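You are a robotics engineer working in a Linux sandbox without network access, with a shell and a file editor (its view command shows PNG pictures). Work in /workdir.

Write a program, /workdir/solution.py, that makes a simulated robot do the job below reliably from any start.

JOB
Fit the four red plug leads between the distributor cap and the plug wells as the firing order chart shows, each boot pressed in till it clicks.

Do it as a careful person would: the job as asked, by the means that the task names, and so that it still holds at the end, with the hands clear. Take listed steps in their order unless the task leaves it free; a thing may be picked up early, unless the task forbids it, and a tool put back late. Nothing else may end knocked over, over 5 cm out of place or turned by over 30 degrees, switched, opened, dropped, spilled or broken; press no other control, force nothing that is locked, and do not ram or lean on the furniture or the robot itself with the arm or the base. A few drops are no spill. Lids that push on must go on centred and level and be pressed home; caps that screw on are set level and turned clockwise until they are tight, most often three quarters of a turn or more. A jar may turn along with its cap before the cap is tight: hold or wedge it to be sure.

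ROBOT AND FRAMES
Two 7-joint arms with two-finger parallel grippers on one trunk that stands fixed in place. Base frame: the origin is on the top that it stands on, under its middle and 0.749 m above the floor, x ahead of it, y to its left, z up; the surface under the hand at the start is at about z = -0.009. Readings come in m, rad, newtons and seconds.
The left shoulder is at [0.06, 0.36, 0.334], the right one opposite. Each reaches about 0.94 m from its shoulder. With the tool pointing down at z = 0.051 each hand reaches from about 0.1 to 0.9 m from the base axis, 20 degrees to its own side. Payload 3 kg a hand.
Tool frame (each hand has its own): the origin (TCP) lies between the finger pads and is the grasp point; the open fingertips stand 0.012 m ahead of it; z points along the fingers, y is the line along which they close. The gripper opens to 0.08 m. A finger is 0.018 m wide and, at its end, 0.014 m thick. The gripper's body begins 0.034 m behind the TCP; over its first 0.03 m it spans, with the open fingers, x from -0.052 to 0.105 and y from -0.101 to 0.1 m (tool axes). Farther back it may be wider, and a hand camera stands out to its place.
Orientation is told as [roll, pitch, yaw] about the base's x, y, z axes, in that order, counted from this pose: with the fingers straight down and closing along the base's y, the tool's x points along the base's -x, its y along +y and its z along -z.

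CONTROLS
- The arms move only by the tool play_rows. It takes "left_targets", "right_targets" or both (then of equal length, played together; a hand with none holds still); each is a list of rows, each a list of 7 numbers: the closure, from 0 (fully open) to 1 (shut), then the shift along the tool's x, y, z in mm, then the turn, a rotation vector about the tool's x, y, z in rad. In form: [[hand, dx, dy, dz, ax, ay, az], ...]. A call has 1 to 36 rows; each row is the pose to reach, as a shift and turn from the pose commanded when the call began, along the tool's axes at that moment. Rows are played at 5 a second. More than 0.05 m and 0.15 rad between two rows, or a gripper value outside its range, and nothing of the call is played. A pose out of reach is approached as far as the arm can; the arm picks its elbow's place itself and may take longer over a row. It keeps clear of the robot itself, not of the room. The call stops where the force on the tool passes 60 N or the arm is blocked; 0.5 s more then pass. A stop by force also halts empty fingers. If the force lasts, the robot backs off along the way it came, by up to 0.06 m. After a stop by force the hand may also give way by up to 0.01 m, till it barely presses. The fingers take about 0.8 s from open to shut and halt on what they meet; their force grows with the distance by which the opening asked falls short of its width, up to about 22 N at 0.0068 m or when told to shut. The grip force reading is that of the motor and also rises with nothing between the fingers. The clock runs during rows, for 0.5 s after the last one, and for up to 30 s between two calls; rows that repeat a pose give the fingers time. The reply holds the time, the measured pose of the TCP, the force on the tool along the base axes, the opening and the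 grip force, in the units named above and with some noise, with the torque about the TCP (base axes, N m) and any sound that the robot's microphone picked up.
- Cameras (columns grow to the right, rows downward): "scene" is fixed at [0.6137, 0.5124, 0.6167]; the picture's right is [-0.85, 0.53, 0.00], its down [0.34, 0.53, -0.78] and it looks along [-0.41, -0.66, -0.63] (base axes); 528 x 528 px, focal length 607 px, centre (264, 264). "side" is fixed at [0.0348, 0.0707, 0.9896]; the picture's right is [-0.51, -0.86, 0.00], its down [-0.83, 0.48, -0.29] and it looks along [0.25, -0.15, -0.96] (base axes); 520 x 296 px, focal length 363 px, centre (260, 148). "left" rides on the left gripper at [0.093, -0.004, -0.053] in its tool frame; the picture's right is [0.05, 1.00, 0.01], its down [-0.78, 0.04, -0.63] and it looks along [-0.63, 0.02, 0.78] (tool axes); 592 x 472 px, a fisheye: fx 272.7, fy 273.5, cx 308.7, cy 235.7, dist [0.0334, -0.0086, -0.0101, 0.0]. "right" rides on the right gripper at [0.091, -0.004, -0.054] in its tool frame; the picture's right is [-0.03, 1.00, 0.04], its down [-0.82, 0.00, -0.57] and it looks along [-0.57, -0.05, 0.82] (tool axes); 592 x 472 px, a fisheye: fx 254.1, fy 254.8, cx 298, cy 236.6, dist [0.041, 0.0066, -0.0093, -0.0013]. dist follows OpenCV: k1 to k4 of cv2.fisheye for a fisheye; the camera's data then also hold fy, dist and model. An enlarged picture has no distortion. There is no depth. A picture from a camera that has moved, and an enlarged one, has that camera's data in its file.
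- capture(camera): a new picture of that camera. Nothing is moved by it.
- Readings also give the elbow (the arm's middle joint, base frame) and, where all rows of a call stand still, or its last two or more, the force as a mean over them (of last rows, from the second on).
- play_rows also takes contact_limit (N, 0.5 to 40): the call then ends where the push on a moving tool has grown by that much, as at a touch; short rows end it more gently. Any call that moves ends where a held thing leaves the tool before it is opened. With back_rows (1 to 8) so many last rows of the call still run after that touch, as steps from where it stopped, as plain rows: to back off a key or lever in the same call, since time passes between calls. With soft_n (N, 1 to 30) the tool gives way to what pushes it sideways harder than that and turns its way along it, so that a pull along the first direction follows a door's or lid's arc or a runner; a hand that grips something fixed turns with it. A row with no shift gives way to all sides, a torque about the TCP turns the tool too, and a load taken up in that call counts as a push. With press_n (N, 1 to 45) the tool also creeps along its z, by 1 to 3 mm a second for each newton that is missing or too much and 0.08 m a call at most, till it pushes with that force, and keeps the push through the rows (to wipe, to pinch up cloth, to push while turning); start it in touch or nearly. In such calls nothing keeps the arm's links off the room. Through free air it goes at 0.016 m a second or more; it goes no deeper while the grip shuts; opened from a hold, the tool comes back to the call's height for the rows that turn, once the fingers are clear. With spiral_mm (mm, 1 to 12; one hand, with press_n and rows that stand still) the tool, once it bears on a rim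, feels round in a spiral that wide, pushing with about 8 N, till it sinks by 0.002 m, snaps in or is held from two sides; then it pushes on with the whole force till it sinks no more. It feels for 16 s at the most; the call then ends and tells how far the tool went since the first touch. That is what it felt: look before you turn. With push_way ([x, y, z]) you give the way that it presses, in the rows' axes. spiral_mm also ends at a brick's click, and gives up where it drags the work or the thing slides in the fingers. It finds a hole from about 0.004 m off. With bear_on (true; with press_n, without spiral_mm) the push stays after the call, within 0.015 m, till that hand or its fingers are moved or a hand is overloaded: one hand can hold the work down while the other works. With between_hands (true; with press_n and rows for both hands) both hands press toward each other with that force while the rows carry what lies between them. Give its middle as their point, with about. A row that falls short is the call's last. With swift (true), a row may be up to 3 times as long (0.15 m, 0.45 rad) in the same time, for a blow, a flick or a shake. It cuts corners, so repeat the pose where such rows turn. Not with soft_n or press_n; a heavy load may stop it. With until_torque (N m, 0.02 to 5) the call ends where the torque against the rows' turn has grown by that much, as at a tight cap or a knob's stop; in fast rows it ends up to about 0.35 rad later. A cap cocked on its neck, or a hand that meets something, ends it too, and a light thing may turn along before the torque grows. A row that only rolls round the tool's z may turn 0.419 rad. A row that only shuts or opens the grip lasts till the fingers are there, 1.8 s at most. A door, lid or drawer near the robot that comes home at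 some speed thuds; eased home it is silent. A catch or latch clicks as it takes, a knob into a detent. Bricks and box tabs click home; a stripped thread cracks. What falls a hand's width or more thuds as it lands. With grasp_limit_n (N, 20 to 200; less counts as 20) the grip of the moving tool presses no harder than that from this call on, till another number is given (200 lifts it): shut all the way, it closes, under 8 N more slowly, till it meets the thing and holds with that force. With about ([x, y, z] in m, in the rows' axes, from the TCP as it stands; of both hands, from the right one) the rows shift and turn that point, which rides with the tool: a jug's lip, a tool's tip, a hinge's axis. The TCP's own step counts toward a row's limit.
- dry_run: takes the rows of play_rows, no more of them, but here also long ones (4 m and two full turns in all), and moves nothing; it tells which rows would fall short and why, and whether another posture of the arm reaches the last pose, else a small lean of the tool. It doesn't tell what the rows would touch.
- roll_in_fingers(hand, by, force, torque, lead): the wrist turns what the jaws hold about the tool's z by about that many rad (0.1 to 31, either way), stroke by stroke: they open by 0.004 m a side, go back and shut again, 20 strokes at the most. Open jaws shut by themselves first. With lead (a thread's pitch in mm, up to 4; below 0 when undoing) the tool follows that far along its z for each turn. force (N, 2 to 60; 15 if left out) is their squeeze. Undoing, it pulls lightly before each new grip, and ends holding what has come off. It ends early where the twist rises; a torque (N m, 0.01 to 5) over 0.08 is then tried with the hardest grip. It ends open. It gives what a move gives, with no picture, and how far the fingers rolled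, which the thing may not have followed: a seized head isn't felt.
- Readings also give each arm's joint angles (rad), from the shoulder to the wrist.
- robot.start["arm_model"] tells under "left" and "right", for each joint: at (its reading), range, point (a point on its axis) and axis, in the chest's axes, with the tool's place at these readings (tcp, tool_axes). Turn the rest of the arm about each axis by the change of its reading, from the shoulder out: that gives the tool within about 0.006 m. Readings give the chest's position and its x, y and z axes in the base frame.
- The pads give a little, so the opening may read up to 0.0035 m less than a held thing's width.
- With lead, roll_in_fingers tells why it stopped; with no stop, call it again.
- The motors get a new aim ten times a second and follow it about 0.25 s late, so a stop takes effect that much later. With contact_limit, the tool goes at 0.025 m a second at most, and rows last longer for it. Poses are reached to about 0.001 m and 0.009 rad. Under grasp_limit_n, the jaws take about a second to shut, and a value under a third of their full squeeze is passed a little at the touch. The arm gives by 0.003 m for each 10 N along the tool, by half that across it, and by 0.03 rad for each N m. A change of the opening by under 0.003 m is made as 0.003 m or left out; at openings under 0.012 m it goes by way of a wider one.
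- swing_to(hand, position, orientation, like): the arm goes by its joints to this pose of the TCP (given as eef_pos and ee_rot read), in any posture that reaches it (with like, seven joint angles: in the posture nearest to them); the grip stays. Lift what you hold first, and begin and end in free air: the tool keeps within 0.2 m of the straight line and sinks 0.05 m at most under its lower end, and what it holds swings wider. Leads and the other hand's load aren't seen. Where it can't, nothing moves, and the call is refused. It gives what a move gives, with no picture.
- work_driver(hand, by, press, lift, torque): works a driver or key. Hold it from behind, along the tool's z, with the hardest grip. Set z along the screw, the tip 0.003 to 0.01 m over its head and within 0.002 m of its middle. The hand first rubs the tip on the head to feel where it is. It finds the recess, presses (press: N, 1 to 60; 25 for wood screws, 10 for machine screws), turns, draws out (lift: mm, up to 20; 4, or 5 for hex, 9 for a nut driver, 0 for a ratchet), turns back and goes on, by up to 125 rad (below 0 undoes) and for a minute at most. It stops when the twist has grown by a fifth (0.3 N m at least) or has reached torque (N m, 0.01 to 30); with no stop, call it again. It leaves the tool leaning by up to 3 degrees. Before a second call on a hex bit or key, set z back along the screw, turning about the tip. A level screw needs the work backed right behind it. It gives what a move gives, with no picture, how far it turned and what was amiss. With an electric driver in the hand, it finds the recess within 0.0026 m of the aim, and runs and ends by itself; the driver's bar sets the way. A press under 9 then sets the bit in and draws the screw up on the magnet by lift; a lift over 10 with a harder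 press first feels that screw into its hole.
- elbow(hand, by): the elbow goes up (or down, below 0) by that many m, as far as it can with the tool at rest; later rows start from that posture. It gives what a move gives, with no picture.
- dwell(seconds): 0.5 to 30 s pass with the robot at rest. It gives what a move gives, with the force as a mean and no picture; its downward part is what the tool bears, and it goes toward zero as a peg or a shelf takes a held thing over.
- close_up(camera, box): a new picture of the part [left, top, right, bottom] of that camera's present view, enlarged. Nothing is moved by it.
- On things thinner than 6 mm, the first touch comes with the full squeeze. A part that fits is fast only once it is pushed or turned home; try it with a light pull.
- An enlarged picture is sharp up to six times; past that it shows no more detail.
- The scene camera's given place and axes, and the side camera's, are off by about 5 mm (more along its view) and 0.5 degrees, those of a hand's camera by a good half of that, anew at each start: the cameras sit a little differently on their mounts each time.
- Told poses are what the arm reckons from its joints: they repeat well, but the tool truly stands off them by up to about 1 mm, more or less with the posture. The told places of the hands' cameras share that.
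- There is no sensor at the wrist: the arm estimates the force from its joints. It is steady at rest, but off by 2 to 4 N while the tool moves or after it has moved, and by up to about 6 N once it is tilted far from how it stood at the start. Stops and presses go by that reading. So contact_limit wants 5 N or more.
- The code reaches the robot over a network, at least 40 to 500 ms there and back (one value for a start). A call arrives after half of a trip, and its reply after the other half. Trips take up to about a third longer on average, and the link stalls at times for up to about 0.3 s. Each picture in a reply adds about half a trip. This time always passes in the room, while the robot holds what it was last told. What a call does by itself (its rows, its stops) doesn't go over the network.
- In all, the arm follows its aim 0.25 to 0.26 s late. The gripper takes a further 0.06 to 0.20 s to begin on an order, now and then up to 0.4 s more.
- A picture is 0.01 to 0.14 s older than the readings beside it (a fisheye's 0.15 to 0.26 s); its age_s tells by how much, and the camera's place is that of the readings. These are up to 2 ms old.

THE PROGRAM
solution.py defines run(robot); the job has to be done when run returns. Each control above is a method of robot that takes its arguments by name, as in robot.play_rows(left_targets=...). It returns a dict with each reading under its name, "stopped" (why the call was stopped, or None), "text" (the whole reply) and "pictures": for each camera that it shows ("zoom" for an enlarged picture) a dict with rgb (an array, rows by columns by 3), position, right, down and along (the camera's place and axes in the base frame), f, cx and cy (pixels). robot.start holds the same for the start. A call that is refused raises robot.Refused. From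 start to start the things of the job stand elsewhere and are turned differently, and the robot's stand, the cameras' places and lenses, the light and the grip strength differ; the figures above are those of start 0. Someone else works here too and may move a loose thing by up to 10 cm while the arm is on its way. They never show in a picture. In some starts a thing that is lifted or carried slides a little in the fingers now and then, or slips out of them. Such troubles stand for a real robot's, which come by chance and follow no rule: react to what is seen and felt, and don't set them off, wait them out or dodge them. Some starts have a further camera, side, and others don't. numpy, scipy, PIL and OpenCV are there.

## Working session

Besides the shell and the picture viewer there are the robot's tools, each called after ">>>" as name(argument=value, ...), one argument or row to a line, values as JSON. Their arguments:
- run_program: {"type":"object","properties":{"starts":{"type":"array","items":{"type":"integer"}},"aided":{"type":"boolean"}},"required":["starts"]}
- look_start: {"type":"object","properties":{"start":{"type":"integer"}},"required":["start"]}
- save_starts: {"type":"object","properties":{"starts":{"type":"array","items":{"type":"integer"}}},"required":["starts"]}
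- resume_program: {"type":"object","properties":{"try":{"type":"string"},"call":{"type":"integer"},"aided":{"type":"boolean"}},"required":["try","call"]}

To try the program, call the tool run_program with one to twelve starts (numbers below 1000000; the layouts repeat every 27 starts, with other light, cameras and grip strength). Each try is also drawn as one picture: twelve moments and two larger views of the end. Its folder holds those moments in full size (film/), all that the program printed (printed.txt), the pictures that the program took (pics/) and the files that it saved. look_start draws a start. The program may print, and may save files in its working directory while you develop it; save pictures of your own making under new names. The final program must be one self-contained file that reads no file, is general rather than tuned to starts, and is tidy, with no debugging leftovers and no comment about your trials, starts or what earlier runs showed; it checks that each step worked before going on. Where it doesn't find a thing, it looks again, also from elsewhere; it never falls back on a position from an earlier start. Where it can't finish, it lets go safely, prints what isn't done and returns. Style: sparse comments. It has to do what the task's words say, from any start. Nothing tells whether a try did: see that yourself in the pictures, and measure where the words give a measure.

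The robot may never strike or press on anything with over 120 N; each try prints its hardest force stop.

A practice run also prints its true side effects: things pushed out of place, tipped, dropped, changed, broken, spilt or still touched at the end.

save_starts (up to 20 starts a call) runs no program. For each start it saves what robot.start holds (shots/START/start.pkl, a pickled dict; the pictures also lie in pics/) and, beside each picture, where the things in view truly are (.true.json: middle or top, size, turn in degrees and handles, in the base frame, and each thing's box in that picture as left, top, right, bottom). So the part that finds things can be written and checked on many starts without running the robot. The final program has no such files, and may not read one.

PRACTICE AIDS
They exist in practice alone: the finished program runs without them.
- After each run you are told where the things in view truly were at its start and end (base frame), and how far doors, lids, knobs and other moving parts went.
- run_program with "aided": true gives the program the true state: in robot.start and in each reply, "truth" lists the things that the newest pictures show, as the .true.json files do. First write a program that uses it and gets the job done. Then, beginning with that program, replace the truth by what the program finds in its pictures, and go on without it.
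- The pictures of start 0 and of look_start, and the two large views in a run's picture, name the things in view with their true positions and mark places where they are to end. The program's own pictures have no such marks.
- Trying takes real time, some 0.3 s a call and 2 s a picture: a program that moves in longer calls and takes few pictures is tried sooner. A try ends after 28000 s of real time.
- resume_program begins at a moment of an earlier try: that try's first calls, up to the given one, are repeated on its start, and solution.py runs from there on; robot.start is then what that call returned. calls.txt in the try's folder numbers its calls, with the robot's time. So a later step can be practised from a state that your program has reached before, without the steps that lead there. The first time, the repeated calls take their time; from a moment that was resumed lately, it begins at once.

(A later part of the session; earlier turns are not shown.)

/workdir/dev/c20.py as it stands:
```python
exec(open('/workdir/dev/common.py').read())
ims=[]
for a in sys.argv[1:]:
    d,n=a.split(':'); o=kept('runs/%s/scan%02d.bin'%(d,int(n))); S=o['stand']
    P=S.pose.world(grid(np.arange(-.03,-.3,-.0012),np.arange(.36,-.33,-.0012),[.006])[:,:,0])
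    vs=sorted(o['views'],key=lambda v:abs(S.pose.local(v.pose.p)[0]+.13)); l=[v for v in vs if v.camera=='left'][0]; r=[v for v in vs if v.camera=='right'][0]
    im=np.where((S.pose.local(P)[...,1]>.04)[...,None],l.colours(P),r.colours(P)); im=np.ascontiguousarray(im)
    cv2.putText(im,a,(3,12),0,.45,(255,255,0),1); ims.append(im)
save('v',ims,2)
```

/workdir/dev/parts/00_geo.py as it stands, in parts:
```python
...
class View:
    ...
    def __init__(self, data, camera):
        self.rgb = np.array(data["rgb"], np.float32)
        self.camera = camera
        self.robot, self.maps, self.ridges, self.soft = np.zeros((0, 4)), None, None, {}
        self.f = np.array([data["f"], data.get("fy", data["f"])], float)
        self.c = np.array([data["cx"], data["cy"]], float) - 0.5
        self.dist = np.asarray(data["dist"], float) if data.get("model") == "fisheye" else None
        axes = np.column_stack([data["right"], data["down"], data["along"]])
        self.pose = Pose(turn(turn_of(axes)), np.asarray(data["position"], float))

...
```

>>> run_program(
  starts=[108,110,112,113,114,115,116,119,120,121,122,123],
  aided=true,
)

```text
start 108: the program ran to its end; ended at 62 s after 48 calls; force stops 0; side effects: none; picture: runs/013_start108/film.png
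truly, at the start (base frame, m): plug lead middle [0.203, -0.009, -0.004]; short lead boot middle [0.225, 0.207, -0.001], turned -6.0 degrees; long lead boot middle [0.178, -0.238, 0.001], turned -6.0 degrees; plug lead middle [0.219, -0.115, -0.004]; short lead boot middle [0.254, 0.1, -0.001], turned -9.0 degrees; long lead boot middle [0.181, -0.342, 0.001], turned -9.0 degrees; plug lead middle [0.275, -0.173, 0.0]; short lead boot middle [0.292, 0.042, -0.001], turned 174.0 degrees; long lead boot middle [0.294, -0.4, 0.001], turned 14.0 degrees; plug lead middle [0.301, -0.013, 0.001]; short lead boot middle [0.373, 0.19, -0.001], turned 157.0 degrees; long lead boot middle [0.278, -0.239, 0.002], turned 3.0 degrees; firing order chart middle [0.591, -0.137, 0.121], turned -103.0 degrees; shimmed tappet middle [0.419, -0.525, 0.004], turned -53.0 degrees; camshaft middle [0.295, -0.616, 0.034], turned 171.0 degrees; shimmed tappet middle [0.305, -0.536, 0.004], turned -110.0 degrees
truly, at the end (base frame, m): plug lead middle [0.203, -0.009, -0.004]; short lead boot middle [0.225, 0.207, -0.001], turned -6.0 degrees; long lead boot middle [0.178, -0.238, 0.001], turned -6.0 degrees; plug lead middle [0.219, -0.115, -0.004]; short lead boot middle [0.254, 0.1, -0.001], turned -9.0 degrees; long lead boot middle [0.181, -0.342, 0.001], turned -9.0 degrees; plug lead middle [0.275, -0.173, 0.0]; short lead boot middle [0.292, 0.042, -0.001], turned 174.0 degrees; long lead boot middle [0.294, -0.4, 0.001], turned 14.0 degrees; plug lead middle [0.301, -0.013, 0.001]; short lead boot middle [0.373, 0.19, -0.001], turned 157.0 degrees; long lead boot middle [0.278, -0.239, 0.002], turned 3.0 degrees; firing order chart middle [0.591, -0.137, 0.121], turned -103.0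 degrees
CRASH ^^^^^^^^^^^^^^^^^
  File "solution.py", line 1757, in work
    lead, plan = choose(rig, bench, next_steps(bench, wiring, seated))
                 ~~~~~~^^^^^^^^^^^^^^^^^^^^^^^^^^^^^^^^^^^^^^^^^^^^^^^
  File "solution.py", line 1831, in choose
    raise ValueError("scan only")
ValueError: scan only

start 110: the program ran to its end; ended at 56 s after 48 calls; force stops 0; side effects: none; picture: runs/013_start110/film.png
truly, at the start (base frame, m): plug lead middle [0.153, -0.122, -0.002]; short lead boot middle [0.096, 0.091, 0.001], turned 15.0 degrees; long lead boot middle [0.214, -0.351, 0.004], turned 15.0 degrees; plug lead middle [0.218, 0.065, 0.002]; short lead boot middle [0.197, 0.285, 0.001], turned 3.0 degrees; long lead boot middle [0.233, -0.171, 0.004], turned -175.0 degrees; plug lead middle [0.243, -0.034, -0.002]; short lead boot middle [0.134, 0.156, 0.001], turned 38.0 degrees; long lead boot middle [0.304, -0.259, 0.004], turned 8.0 degrees; plug lead middle [0.292, -0.031, -0.002]; short lead boot middle [0.235, 0.182, 0.001], turned 14.0 degrees; long lead boot middle [0.352, -0.26, 0.004], turned 15.0 degrees; firing order chart middle [0.591, 0.049, 0.124], turned -86.0 degrees; camshaft middle [0.473, -0.505, 0.035], turned -167.0 degrees; shimmed tappet middle [0.448, -0.419, 0.005], turned -86.0 degrees; shimmed tappet middle [0.544, -0.382, 0.005], turned -34.0 degrees
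truly, at the end (base frame, m): plug lead middle [0.153, -0.122, -0.002]; short lead boot middle [0.096, 0.091, 0.001], turned 15.0 degrees; long lead boot middle [0.214, -0.351, 0.004], turned 15.0 degrees; plug lead middle [0.218, 0.065, 0.002]; short lead boot middle [0.197, 0.285, 0.001], turned 3.0 degrees; long lead boot middle [0.233, -0.171, 0.004], turned -175.0 degrees; plug lead middle [0.243, -0.034, -0.002]; short lead boot middle [0.134, 0.156, 0.001], turned 38.0 degrees; long lead boot middle [0.304, -0.259, 0.004], turned 8.0 degrees; plug lead middle [0.292, -0.031, -0.002]; short lead boot middle [0.235, 0.182, 0.001], turned 14.0 degrees; long lead boot middle [0.352, -0.26, 0.004], turned 15.0 degrees; firing order chart middle [0.591, 0.049, 0.124], turned -86.0 degrees; shimmed tappet middle [0.544, -0.382, 0.005], turned -34.0 degrees
CRASH ^^^^^^^^^^^^^^^^^
  File "solution.py", line 1757, in work
    lead, plan = choose(rig, bench, next_steps(bench, wiring, seated))
                 ~~~~~~^^^^^^^^^^^^^^^^^^^^^^^^^^^^^^^^^^^^^^^^^^^^^^^
  File "solution.py", line 1831, in choose
    raise ValueError("scan only")
ValueError: scan only

start 112: the program ran to its end; ended at 69 s after 47 calls; force stops 0; side effects: none; picture: runs/013_start112/film.png
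truly, at the start (base frame, m): plug lead middle [0.155, 0.024, -0.002]; short lead boot middle [0.128, 0.242, 0.001], turned 7.0 degrees; long lead boot middle [0.182, -0.208, 0.003], turned 7.0 degrees; plug lead middle [0.198, 0.142, -0.002]; short lead boot middle [0.167, 0.359, 0.001], turned 8.0 degrees; long lead boot middle [0.231, -0.09, 0.003], turned 8.0 degrees; plug lead middle [0.252, 0.015, -0.002]; short lead boot middle [0.234, 0.234, 0.001], turned 5.0 degrees; long lead boot middle [0.27, -0.218, 0.003], turned 5.0 degrees; plug lead middle [0.305, 0.031, -0.002]; short lead boot middle [0.293, 0.251, 0.001], turned 3.0 degrees; long lead boot middle [0.317, -0.203, 0.003], turned 3.0 degrees; firing order chart middle [0.611, -0.007, 0.119], turned -81.0 degrees; shimmed tappet middle [0.42, -0.33, 0.007], turned -67.0 degrees; shimmed tappet middle [0.485, -0.396, 0.007], turned -53.0 degrees; shimmed tappet middle [0.321, -0.351, 0.007], turned -122.0 degrees
truly, at the end (base frame, m): plug lead middle [0.155, 0.024, -0.002]; short lead boot middle [0.128, 0.242, 0.001], turned 7.0 degrees; long lead boot middle [0.182, -0.208, 0.003], turned 7.0 degrees; plug lead middle [0.198, 0.142, -0.002]; short lead boot middle [0.167, 0.359, 0.001], turned 8.0 degrees; long lead boot middle [0.231, -0.09, 0.003], turned 8.0 degrees; plug lead middle [0.252, 0.015, -0.002]; short lead boot middle [0.234, 0.234, 0.001], turned 5.0 degrees; long lead boot middle [0.27, -0.218, 0.003], turned 5.0 degrees; plug lead middle [0.305, 0.031, -0.002]; short lead boot middle [0.293, 0.251, 0.001], turned 3.0 degrees; long lead boot middle [0.317, -0.203, 0.003], turned 3.0 degrees; firing order chart middle [0.611, -0.007, 0.119], turned -81.0 degrees; shimmed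 tappet middle [0.42, -0.33, 0.007], turned -67.0 degrees
CRASH ^^^^^^^^^^^^^^^^^
  File "solution.py", line 1757, in work
    lead, plan = choose(rig, bench, next_steps(bench, wiring, seated))
                 ~~~~~~^^^^^^^^^^^^^^^^^^^^^^^^^^^^^^^^^^^^^^^^^^^^^^^
  File "solution.py", line 1831, in choose
    raise ValueError("scan only")
ValueError: scan only

start 113: the program ran to its end; ended at 57 s after 47 calls; force stops 0; side effects: none; picture: runs/013_start113/film.png
truly, at the start (base frame, m): plug lead middle [0.168, 0.008, 0.003]; short lead boot middle [0.119, 0.22, 0.005], turned 13.0 degrees; long lead boot middle [0.218, -0.217, 0.007], turned 13.0 degrees; plug lead middle [0.239, -0.018, 0.003]; short lead boot middle [0.187, 0.193, 0.005], turned 14.0 degrees; long lead boot middle [0.294, -0.243, 0.007], turned 14.0 degrees; plug lead middle [0.291, -0.039, 0.003]; short lead boot middle [0.239, 0.173, 0.005], turned 14.0 degrees; long lead boot middle [0.346, -0.263, 0.007], turned 14.0 degrees; plug lead middle [0.322, 0.074, 0.003]; short lead boot middle [0.275, 0.287, 0.005], turned 12.0 degrees; long lead boot middle [0.369, -0.152, 0.007], turned 12.0 degrees; shimmed tappet middle [0.592, -0.385, 0.011], turned -87.0 degrees; camshaft middle [0.511, -0.486, 0.038], turned -166.0 degrees; shimmed tappet middle [0.477, -0.413, 0.011], turned -100.0 degrees; shimmed tappet middle [0.435, -0.36, 0.011], turned -85.0 degrees
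truly, at the end (base frame, m): plug lead middle [0.168, 0.008, 0.003]; short lead boot middle [0.119, 0.22, 0.005], turned 13.0 degrees; long lead boot middle [0.218, -0.217, 0.007], turned 13.0 degrees; plug lead middle [0.239, -0.018, 0.003]; short lead boot middle [0.187, 0.193, 0.005], turned 14.0 degrees; long lead boot middle [0.294, -0.243, 0.007], turned 14.0 degrees; plug lead middle [0.291, -0.039, 0.003]; short lead boot middle [0.239, 0.173, 0.005], turned 14.0 degrees; long lead boot middle [0.346, -0.263, 0.007], turned 14.0 degrees; plug lead middle [0.322, 0.074, 0.003]; short lead boot middle [0.275, 0.287, 0.005], turned 12.0 degrees; long lead boot middle [0.369, -0.152, 0.007], turned 12.0 degrees; firing order chart middle [0.64, -0.041, 0.136], turned -83.0 degrees; shimmed tappet middle [0.592, -0.385, 0.011], turned -87.0 degrees; shimmed tappet middle [0.435, -0.36, 0.011], turned -85.0 degrees
CRASH ^^^^^^^^^^^^^^^^^
  File "solution.py", line 1757, in work
    lead, plan = choose(rig, bench, next_steps(bench, wiring, seated))
                 ~~~~~~^^^^^^^^^^^^^^^^^^^^^^^^^^^^^^^^^^^^^^^^^^^^^^^
  File "solution.py", line 1831, in choose
    raise ValueError("scan only")
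ValueError: scan only

start 114: the program ran to its end; ended at 49 s after 48 calls; force stops 0; side effects: none; picture: runs/013_start114/film.png
truly, at the start (base frame, m): plug lead middle [0.223, -0.161, -0.005]; short lead boot middle [0.145, 0.044, -0.002], turned 21.0 degrees; long lead boot middle [0.305, -0.379, 0.0], turned 21.0 degrees; plug lead middle [0.245, -0.043, -0.005]; short lead boot middle [0.191, 0.169, -0.002], turned 14.0 degrees; long lead boot middle [0.302, -0.269, 0.0], turned 14.0 degrees; plug lead middle [0.256, 0.056, -0.005]; short lead boot middle [0.188, 0.264, -0.002], turned 18.0 degrees; long lead boot middle [0.328, -0.166, 0.0], turned 18.0 degrees; plug lead middle [0.352, -0.074, -0.005]; short lead boot middle [0.278, 0.133, -0.002], turned 19.0 degrees; long lead boot middle [0.429, -0.294, 0.0], turned 19.0 degrees; firing order chart middle [0.654, -0.016, 0.126], turned -73.0 degrees; shimmed tappet middle [0.573, -0.328, 0.003], turned -25.0 degrees; shimmed tappet middle [0.437, -0.407, 0.003], turned -88.0 degrees; shimmed tappet middle [0.498, -0.425, 0.003], turned -81.0 degrees
truly, at the end (base frame, m): plug lead middle [0.223, -0.161, -0.005]; short lead boot middle [0.145, 0.044, -0.002], turned 21.0 degrees; long lead boot middle [0.305, -0.379, 0.0], turned 21.0 degrees; plug lead middle [0.245, -0.043, -0.005]; short lead boot middle [0.191, 0.169, -0.002], turned 14.0 degrees; long lead boot middle [0.302, -0.269, 0.0], turned 14.0 degrees; plug lead middle [0.256, 0.056, -0.005]; short lead boot middle [0.188, 0.264, -0.002], turned 18.0 degrees; long lead boot middle [0.328, -0.166, 0.0], turned 18.0 degrees; plug lead middle [0.352, -0.074, -0.005]; short lead boot middle [0.278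, 0.133, -0.002], turned 19.0 degrees; long lead boot middle [0.429, -0.294, 0.0], turned 19.0 degrees; firing order chart middle [0.654, -0.016, 0.126], turned -73.0 degrees; shimmed tappet middle [0.573, -0.328, 0.003], turned -25.0 degrees
CRASH ^^^^^^^^^^^^^^^^^
  File "solution.py", line 1757, in work
    lead, plan = choose(rig, bench, next_steps(bench, wiring, seated))
                 ~~~~~~^^^^^^^^^^^^^^^^^^^^^^^^^^^^^^^^^^^^^^^^^^^^^^^
  File "solution.py", line 1831, in choose
    raise ValueError("scan only")
ValueError: scan only

start 115: the program ran to its end; ended at 71 s after 47 calls; force stops 0; side effects: none; picture: runs/013_start115/film.png
truly, at the start (base frame, m): plug lead middle [0.151, -0.048, 0.002]; short lead boot middle [0.142, 0.17, 0.004], turned 2.0 degrees; long lead boot middle [0.16, -0.278, 0.006], turned 2.0 degrees; plug lead middle [0.202, 0.005, 0.002]; short lead boot middle [0.2, 0.222, 0.004], turned 0.0 degrees; long lead boot middle [0.203, -0.226, 0.006], turned 0.0 degrees; plug lead middle [0.244, -0.003, 0.002]; short lead boot middle [0.242, 0.214, 0.004], turned 0.0 degrees; long lead boot middle [0.245, -0.234, 0.006], turned 0.0 degrees; plug lead middle [0.299, 0.068, 0.002]; short lead boot middle [0.285, 0.285, 0.004], turned 3.0 degrees; long lead boot middle [0.311, -0.162, 0.006], turned 3.0 degrees; firing order chart middle [0.565, -0.09, 0.133], turned -88.0 degrees; shimmed tappet middle [0.428, -0.357, 0.01], turned -82.0 degrees; shimmed tappet middle [0.37, -0.373, 0.01], turned -145.0 degrees; camshaft middle [0.351, -0.489, 0.036], turned -180.0 degrees
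truly, at the end (base frame, m): plug lead middle [0.151, -0.048, 0.002]; short lead boot middle [0.142, 0.17, 0.004], turned 2.0 degrees; long lead boot middle [0.16, -0.278, 0.006], turned 2.0 degrees; plug lead middle [0.202, 0.005, 0.002]; short lead boot middle [0.2, 0.222, 0.004], turned 0.0 degrees; long lead boot middle [0.203, -0.226, 0.006], turned 0.0 degrees; plug lead middle [0.244, -0.003, 0.002]; short lead boot middle [0.242, 0.214, 0.004], turned 0.0 degrees; long lead boot middle [0.245, -0.234, 0.006], turned 0.0 degrees; plug lead middle [0.299, 0.068, 0.002]; short lead boot middle [0.285, 0.285, 0.004], turned 3.0 degrees; long lead boot middle [0.311, -0.162, 0.006], turned 3.0 degrees; firing order chart middle [0.565, -0.09, 0.133], turned -88.0 degrees; shimmed tappet middle [0.428, -0.357, 0.01], turned -82.0 degrees
CRASH ^^^^^^^^^^^^^^^^^
  File "solution.py", line 1757, in work
    lead, plan = choose(rig, bench, next_steps(bench, wiring, seated))
                 ~~~~~~^^^^^^^^^^^^^^^^^^^^^^^^^^^^^^^^^^^^^^^^^^^^^^^
  File "solution.py", line 1831, in choose
    raise ValueError("scan only")
ValueError: scan only

start 116: the program ran to its end; ended at 54 s after 47 calls; force stops 0; side effects: none; picture: runs/013_start116/film.png
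truly, at the start (base frame, m): plug lead middle [0.185, 0.114, 0.003]; short lead boot middle [0.202, 0.333, 0.006], turned -4.0 degrees; long lead boot middle [0.167, -0.118, 0.008], turned -4.0 degrees; plug lead middle [0.235, 0.026, 0.003]; short lead boot middle [0.209, 0.243, 0.006], turned 7.0 degrees; long lead boot middle [0.263, -0.206, 0.008], turned 7.0 degrees; plug lead middle [0.296, 0.025, 0.003]; short lead boot middle [0.27, 0.242, 0.006], turned 7.0 degrees; long lead boot middle [0.323, -0.206, 0.008], turned 7.0 degrees; plug lead middle [0.352, 0.061, 0.003]; short lead boot middle [0.327, 0.279, 0.006], turned 7.0 degrees; long lead boot middle [0.379, -0.17, 0.008], turned 7.0 degrees; firing order chart middle [0.62, 0.154, 0.14], turned -77.0 degrees; shimmed tappet middle [0.531, -0.284, 0.011], turned -77.0 degrees; shimmed tappet middle [0.497, -0.367, 0.011], turned -23.0 degrees; camshaft middle [0.459, -0.446, 0.039], turned -173.0 degrees
truly, at the end (base frame, m): plug lead middle [0.185, 0.114, 0.003]; short lead boot middle [0.202, 0.333, 0.006], turned -4.0 degrees; long lead boot middle [0.167, -0.118, 0.008], turned -4.0 degrees; plug lead middle [0.235, 0.026, 0.003]; short lead boot middle [0.209, 0.243, 0.006], turned 7.0 degrees; long lead boot middle [0.263, -0.206, 0.008], turned 7.0 degrees; plug lead middle [0.296, 0.025, 0.003]; short lead boot middle [0.27, 0.242, 0.006], turned 7.0 degrees; long lead boot middle [0.323, -0.206, 0.008], turned 7.0 degrees; plug lead middle [0.352, 0.061, 0.003]; short lead boot middle [0.327, 0.279, 0.006], turned 7.0 degrees; long lead boot middle [0.379, -0.17, 0.008], turned 7.0 degrees; firing order chart middle [0.62, 0.154, 0.14], turned -77.0 degrees; shimmed tappet middle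 [0.531, -0.284, 0.011], turned -77.0 degrees
CRASH ^^^^^^^^^^^^^^^^^
  File "solution.py", line 1757, in work
    lead, plan = choose(rig, bench, next_steps(bench, wiring, seated))
                 ~~~~~~^^^^^^^^^^^^^^^^^^^^^^^^^^^^^^^^^^^^^^^^^^^^^^^
  File "solution.py", line 1831, in choose
    raise ValueError("scan only")
ValueError: scan only

start 119: the program ran to its end; ended at 69 s after 48 calls; force stops 0; side effects: none; picture: runs/013_start119/film.png
truly, at the start (base frame, m): plug lead middle [0.187, 0.057, 0.0]; short lead boot middle [0.257, 0.263, 0.0], turned -17.0 degrees; long lead boot middle [0.083, -0.148, 0.002], turned 153.0 degrees; plug lead middle [0.169, -0.046, -0.002]; short lead boot middle [0.171, 0.172, 0.0], turned -3.0 degrees; long lead boot middle [0.171, -0.276, 0.002], turned 0.0 degrees; plug lead middle [0.241, -0.07, -0.002]; short lead boot middle [0.259, 0.147, 0.0], turned -5.0 degrees; long lead boot middle [0.221, -0.3, 0.002], turned -5.0 degrees; plug lead middle [0.29, -0.018, -0.002]; short lead boot middle [0.305, 0.2, 0.0], turned -4.0 degrees; long lead boot middle [0.272, -0.248, 0.002], turned -4.0 degrees; firing order chart middle [0.587, -0.027, 0.119], turned -101.0 degrees; shimmed tappet middle [0.424, -0.483, 0.005], turned -138.0 degrees; camshaft middle [0.307, -0.548, 0.035], turned 173.0 degrees
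truly, at the end (base frame, m): plug lead middle [0.187, 0.057, 0.0]; short lead boot middle [0.257, 0.263, 0.0], turned -17.0 degrees; long lead boot middle [0.083, -0.148, 0.002], turned 153.0 degrees; plug lead middle [0.169, -0.046, -0.002]; short lead boot middle [0.171, 0.172, 0.0], turned -3.0 degrees; long lead boot middle [0.171, -0.276, 0.002], turned 0.0 degrees; plug lead middle [0.241, -0.07, -0.002]; short lead boot middle [0.259, 0.147, 0.0], turned -5.0 degrees; long lead boot middle [0.221, -0.3, 0.002], turned -5.0 degrees; plug lead middle [0.29, -0.018, -0.002]; short lead boot middle [0.305, 0.2, 0.0], turned -4.0 degrees; long lead boot middle [0.272, -0.248, 0.002], turned -4.0 degrees; firing order chart middle [0.587, -0.027, 0.119], turned -101.0 degrees
CRASH ^^^^^^^^^^^^^^^^^
  File "solution.py", line 1757, in work
    lead, plan = choose(rig, bench, next_steps(bench, wiring, seated))
                 ~~~~~~^^^^^^^^^^^^^^^^^^^^^^^^^^^^^^^^^^^^^^^^^^^^^^^
  File "solution.py", line 1831, in choose
    raise ValueError("scan only")
ValueError: scan only

start 120: the program ran to its end; ended at 79 s after 47 calls; force stops 0; side effects: none; picture: runs/013_start120/film.png
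truly, at the start (base frame, m): plug lead middle [0.22, 0.092, -0.002]; short lead boot middle [0.289, 0.302, 0.002], turned -18.0 degrees; long lead boot middle [0.141, -0.13, 0.004], turned -20.0 degrees; plug lead middle [0.257, -0.003, -0.002]; short lead boot middle [0.272, 0.217, 0.002], turned -3.0 degrees; long lead boot middle [0.235, -0.238, 0.004], turned -6.0 degrees; plug lead middle [0.304, -0.015, -0.002]; short lead boot middle [0.327, 0.204, 0.002], turned -6.0 degrees; long lead boot middle [0.279, -0.249, 0.004], turned -6.0 degrees; plug lead middle [0.361, -0.036, -0.002]; short lead boot middle [0.388, 0.183, 0.002], turned -7.0 degrees; long lead boot middle [0.331, -0.27, 0.004], turned -7.0 degrees; firing order chart middle [0.671, -0.111, 0.116], turned -97.0 degrees; shimmed tappet middle [0.425, -0.383, 0.007], turned -69.0 degrees; shimmed tappet middle [0.35, -0.375, 0.007], turned -125.0 degrees
truly, at the end (base frame, m): plug lead middle [0.22, 0.092, -0.002]; short lead boot middle [0.289, 0.302, 0.002], turned -18.0 degrees; long lead boot middle [0.141, -0.13, 0.004], turned -20.0 degrees; plug lead middle [0.257, -0.003, -0.002]; short lead boot middle [0.272, 0.217, 0.002], turned -3.0 degrees; long lead boot middle [0.235, -0.238, 0.004], turned -6.0 degrees; plug lead middle [0.304, -0.015, -0.002]; short lead boot middle [0.327, 0.204, 0.002], turned -6.0 degrees; long lead boot middle [0.279, -0.249, 0.004], turned -6.0 degrees; plug lead middle [0.361, -0.036, -0.002]; short lead boot middle [0.388, 0.183, 0.002], turned -7.0 degrees; long lead boot middle [0.331, -0.27, 0.004], turned -7.0 degrees; firing order chart middle [0.671, -0.111, 0.116], turned -97.0 degrees; shimmed tappet middle [0.425, -0.383, 0.007],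 turned -69.0 degrees
CRASH ^^^^^^^^^^^^^^^^^
  File "solution.py", line 1757, in work
    lead, plan = choose(rig, bench, next_steps(bench, wiring, seated))
                 ~~~~~~^^^^^^^^^^^^^^^^^^^^^^^^^^^^^^^^^^^^^^^^^^^^^^^
  File "solution.py", line 1831, in choose
    raise ValueError("scan only")
ValueError: scan only

start 121: the program ran to its end; ended at 59 s after 48 calls; force stops 0; side effects: none; picture: runs/013_start121/film.png
truly, at the start (base frame, m): plug lead middle [0.208, 0.017, -0.003]; short lead boot middle [0.219, 0.237, 0.0], turned -3.0 degrees; long lead boot middle [0.195, -0.218, 0.003], turned -3.0 degrees; plug lead middle [0.248, -0.062, -0.002]; short lead boot middle [0.204, 0.153, 0.008], turned 16.0 degrees; long lead boot middle [0.298, -0.292, 0.003], turned 13.0 degrees; plug lead middle [0.298, -0.05, -0.003]; short lead boot middle [0.255, 0.166, 0.0], turned 11.0 degrees; long lead boot middle [0.344, -0.281, 0.003], turned 11.0 degrees; plug lead middle [0.34, -0.008, -0.003]; short lead boot middle [0.292, 0.207, 0.0], turned 12.0 degrees; long lead boot middle [0.39, -0.238, 0.003], turned 12.0 degrees; firing order chart middle [0.626, 0.049, 0.134], turned -78.0 degrees; shimmed tappet middle [0.476, -0.374, 0.005], turned -58.0 degrees; shimmed tappet middle [0.566, -0.389, 0.005], turned -101.0 degrees; camshaft middle [0.497, -0.507, 0.032], turned -169.0 degrees
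truly, at the end (base frame, m): plug lead middle [0.208, 0.017, -0.003]; short lead boot middle [0.219, 0.237, 0.0], turned -3.0 degrees; long lead boot middle [0.195, -0.218, 0.003], turned -3.0 degrees; plug lead middle [0.248, -0.062, -0.002]; short lead boot middle [0.204, 0.153, 0.008], turned 16.0 degrees; long lead boot middle [0.298, -0.292, 0.003], turned 13.0 degrees; plug lead middle [0.298, -0.05, -0.003]; short lead boot middle [0.255, 0.166, 0.0], turned 11.0 degrees; long lead boot middle [0.344, -0.281, 0.003], turned 11.0 degrees; plug lead middle [0.34, -0.008, -0.003]; short lead boot middle [0.292, 0.207, 0.0], turned 12.0 degrees; long lead boot middle [0.39, -0.238, 0.003], turned 12.0 degrees; firing order chart middle [0.626, 0.049, 0.134], turned -78.0 degrees; shimmed tappet middle [0.476, -0.374, 0.005], turned -58.0 degrees; shimmed tappet middle [0.566, -0.389, 0.005], turned -101.0 degrees
CRASH ^^^^^^^^^^^^^^^^^
  File "solution.py", line 1757, in work
    lead, plan = choose(rig, bench, next_steps(bench, wiring, seated))
                 ~~~~~~^^^^^^^^^^^^^^^^^^^^^^^^^^^^^^^^^^^^^^^^^^^^^^^
  File "solution.py", line 1831, in choose
    raise ValueError("scan only")
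ValueError: scan only

start 122: the program ran to its end; ended at 54 s after 48 calls; force stops 0; side effects: none; picture: runs/013_start122/film.png
truly, at the start (base frame, m): plug lead middle [0.238, 0.043, -0.003]; short lead boot middle [0.279, 0.256, -0.002], turned -8.0 degrees; long lead boot middle [0.183, -0.181, 0.0], turned -25.0 degrees; plug lead middle [0.218, -0.094, -0.005]; short lead boot middle [0.124, 0.095, -0.002], turned 38.0 degrees; long lead boot middle [0.26, -0.319, 0.0], turned 5.0 degrees; plug lead middle [0.266, -0.029, -0.002]; short lead boot middle [0.192, 0.175, -0.002], turned 17.0 degrees; long lead boot middle [0.308, -0.254, 0.0], turned 5.0 degrees; plug lead middle [0.346, -0.072, -0.005]; short lead boot middle [0.302, 0.141, -0.002], turned 11.0 degrees; long lead boot middle [0.391, -0.297, 0.0], turned 11.0 degrees; firing order chart middle [0.581, 0.069, 0.118], turned -77.0 degrees; shimmed tappet middle [0.547, -0.379, 0.004], turned -34.0 degrees; shimmed tappet middle [0.443, -0.385, 0.004], turned -74.0 degrees; camshaft middle [0.453, -0.501, 0.032], turned -173.0 degrees
truly, at the end (base frame, m): plug lead middle [0.238, 0.043, -0.003]; short lead boot middle [0.279, 0.256, -0.002], turned -8.0 degrees; long lead boot middle [0.183, -0.181, 0.0], turned -25.0 degrees; plug lead middle [0.218, -0.094, -0.005]; short lead boot middle [0.124, 0.095, -0.002], turned 38.0 degrees; long lead boot middle [0.26, -0.319, 0.0], turned 5.0 degrees; plug lead middle [0.266, -0.029, -0.002]; short lead boot middle [0.192, 0.175, -0.002], turned 17.0 degrees; long lead boot middle [0.308, -0.254, 0.0], turned 5.0 degrees; plug lead middle [0.346, -0.072, -0.005]; short lead boot middle [0.302, 0.141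, -0.002], turned 11.0 degrees; long lead boot middle [0.391, -0.297, 0.0], turned 11.0 degrees; firing order chart middle [0.581, 0.069, 0.118], turned -77.0 degrees; shimmed tappet middle [0.547, -0.379, 0.004], turned -34.0 degrees; shimmed tappet middle [0.443, -0.385, 0.004], turned -74.0 degrees
CRASH ^^^^^^^^^^^^^^^^^
  File "solution.py", line 1757, in work
    lead, plan = choose(rig, bench, next_steps(bench, wiring, seated))
                 ~~~~~~^^^^^^^^^^^^^^^^^^^^^^^^^^^^^^^^^^^^^^^^^^^^^^^
  File "solution.py", line 1831, in choose
    raise ValueError("scan only")
ValueError: scan only

start 123: the program ran to its end; ended at 59 s after 48 calls; force stops 0; side effects: none; picture: runs/013_start123/film.png
truly, at the start (base frame, m): plug lead middle [0.161, 0.049, 0.0]; short lead boot middle [0.197, 0.267, 0.004], turned -9.0 degrees; long lead boot middle [0.123, -0.184, 0.006], turned -9.0 degrees; plug lead middle [0.245, 0.064, 0.0]; short lead boot middle [0.279, 0.282, 0.004], turned -9.0 degrees; long lead boot middle [0.212, -0.169, 0.006], turned -8.0 degrees; plug lead middle [0.25, -0.103, 0.001]; short lead boot middle [0.251, 0.117, 0.011], turned 12.0 degrees; long lead boot middle [0.248, -0.339, 0.006], turned -1.0 degrees; plug lead middle [0.314, -0.048, 0.0]; short lead boot middle [0.316, 0.173, 0.004], turned 0.0 degrees; long lead boot middle [0.313, -0.284, 0.006], turned 0.0 degrees; firing order chart middle [0.617, 0.053, 0.137], turned -99.0 degrees; shimmed tappet middle [0.429, -0.394, 0.008], turned -118.0 degrees; shimmed tappet middle [0.398, -0.452, 0.008], turned -52.0 degrees; camshaft middle [0.356, -0.534, 0.038], turned 178.0 degrees
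truly, at the end (base frame, m): plug lead middle [0.161, 0.049, 0.0]; short lead boot middle [0.197, 0.267, 0.004], turned -9.0 degrees; long lead boot middle [0.123, -0.184, 0.006], turned -9.0 degrees; plug lead middle [0.245, 0.064, 0.0]; short lead boot middle [0.279, 0.282, 0.004], turned -9.0 degrees; long lead boot middle [0.212, -0.169, 0.006], turned -8.0 degrees; plug lead middle [0.25, -0.103, 0.001]; short lead boot middle [0.251, 0.117, 0.011], turned 12.0 degrees; long lead boot middle [0.248, -0.339, 0.006], turned -1.0 degrees; plug lead middle [0.314, -0.048, 0.0]; short lead boot middle [0.316, 0.173, 0.004], turned 0.0 degrees; long lead boot middle [0.313, -0.284, 0.006], turned 0.0 degrees; firing order chart middle [0.617, 0.053, 0.137], turned -99.0 degrees; shimmed tappet middle [0.429, -0.394, 0.008], turned -118.0 degrees
CRASH ^^^^^^^^^^^^^^^^^
  File "solution.py", line 1757, in work
    lead, plan = choose(rig, bench, next_steps(bench, wiring, seated))
                 ~~~~~~^^^^^^^^^^^^^^^^^^^^^^^^^^^^^^^^^^^^^^^^^^^^^^^
  File "solution.py", line 1831, in choose
    raise ValueError("scan only")
ValueError: scan only
```

```bash
cd /workdir; grep -hE -A2 "^ENV" runs/013_start108/dbg.txt | head -3; grep -hE "^(SCAN|cpu)" runs/013_start*/dbg.txt | sed 's/None, None, //g' | paste - - | cut -c1-160; python3 dev/c20.py 012_start0:0 013_start108:0 012_start1:0 013_start110:0 012_start3:0 012_start10:0 013_start119:0 013_start122:0 013_start123:0 012_start16:0 012_start9:0 013_start120:0
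```

```text
ENV /workdir/runs/013_start108 MemTotal:        4080368 kB
MemFree:         2426344 kB
MemA 2 (-1, -1) (-1, -1)
SCAN 0 l0.74 l0.68 l0.67 s0.66 s0.65 s0.64 s0.63 l0.56 [(0.392, 0), (0.392, 1), (0.393, 0), (0.391, 0)]	cpu 7 rssMB 445
SCAN 0 l0.74 l0.73 l0.72 s0.71 l0.70 s0.64 s0.62 s0.58 [(0.39, 0), (0.39, 0), (0.392, 5), (0.391, 0)]	cpu 8 rssMB 452
SCAN 0 l0.75 l0.74 l0.71 s0.71 s0.70 l0.65 s0.60 s0.51 [(0.392, 0), (0.392, 0), (0.393, 0), (0.391, 0)]	cpu 8 rssMB 434
SCAN 0 l0.71 l0.70 l0.68 l0.62 s0.62 s0.55 s0.53 s0.52 [(0.392, 0), (0.392, 0), (0.391, 0), (0.391, 0)]	cpu 8 rssMB 451
SCAN 0 l0.77 l0.75 l0.75 l0.72 s0.70 s0.69 s0.63 s0.62 [(0.39, 0), (0.391, 0), (0.391, 0), (0.391, 0)]	cpu 8 rssMB 452
SCAN 0 l0.72 l0.71 s0.70 l0.70 l0.69 s0.67 s0.66 s0.62 [(0.392, 0), (0.393, 0), (0.392, 0), (0.391, 0)]	cpu 7 rssMB 433
SCAN 0 l0.76 l0.76 l0.74 l0.72 s0.72 s0.72 s0.64 s0.63 [(0.392, 0), (0.393, 0), (0.391, 0), (0.392, 0)]	cpu 8 rssMB 460
SCAN 0 l0.74 l0.73 s0.71 s0.70 s0.66 l0.60 s0.60 l0.58 [(0.392, 0), (0.391, 0), (0.395, 3), (0.391, 0)]	cpu 8 rssMB 463
SCAN 0 s0.76 s0.74 l0.72 l0.71 l0.71 s0.70 s0.66 l0.56 [(0.392, 0), (0.391, 0), (0.391, 0), (0.392, 0)]	cpu 7 rssMB 463
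SCAN 0 l0.77 l0.76 l0.75 l0.74 s0.72 s0.71 s0.70 s0.68 [(0.391, 0), (0.39, 0), (0.39, 0), (0.392, 2)]	cpu 7 rssMB 451
SCAN 0 l0.76 l0.76 l0.75 l0.75 s0.73 s0.70 s0.66 s0.59 [(0.391, 0), (0.392, 4), (0.392, 4), (0.394, 0)]	cpu 8 rssMB 453
SCAN 0 l0.75 l0.74 l0.74 s0.72 s0.72 s0.68 s0.67 l0.55 [(0.391, 0), (0.391, 0), (0.391, 0), (0.392, 0)]	cpu 8 rssMB 446
```

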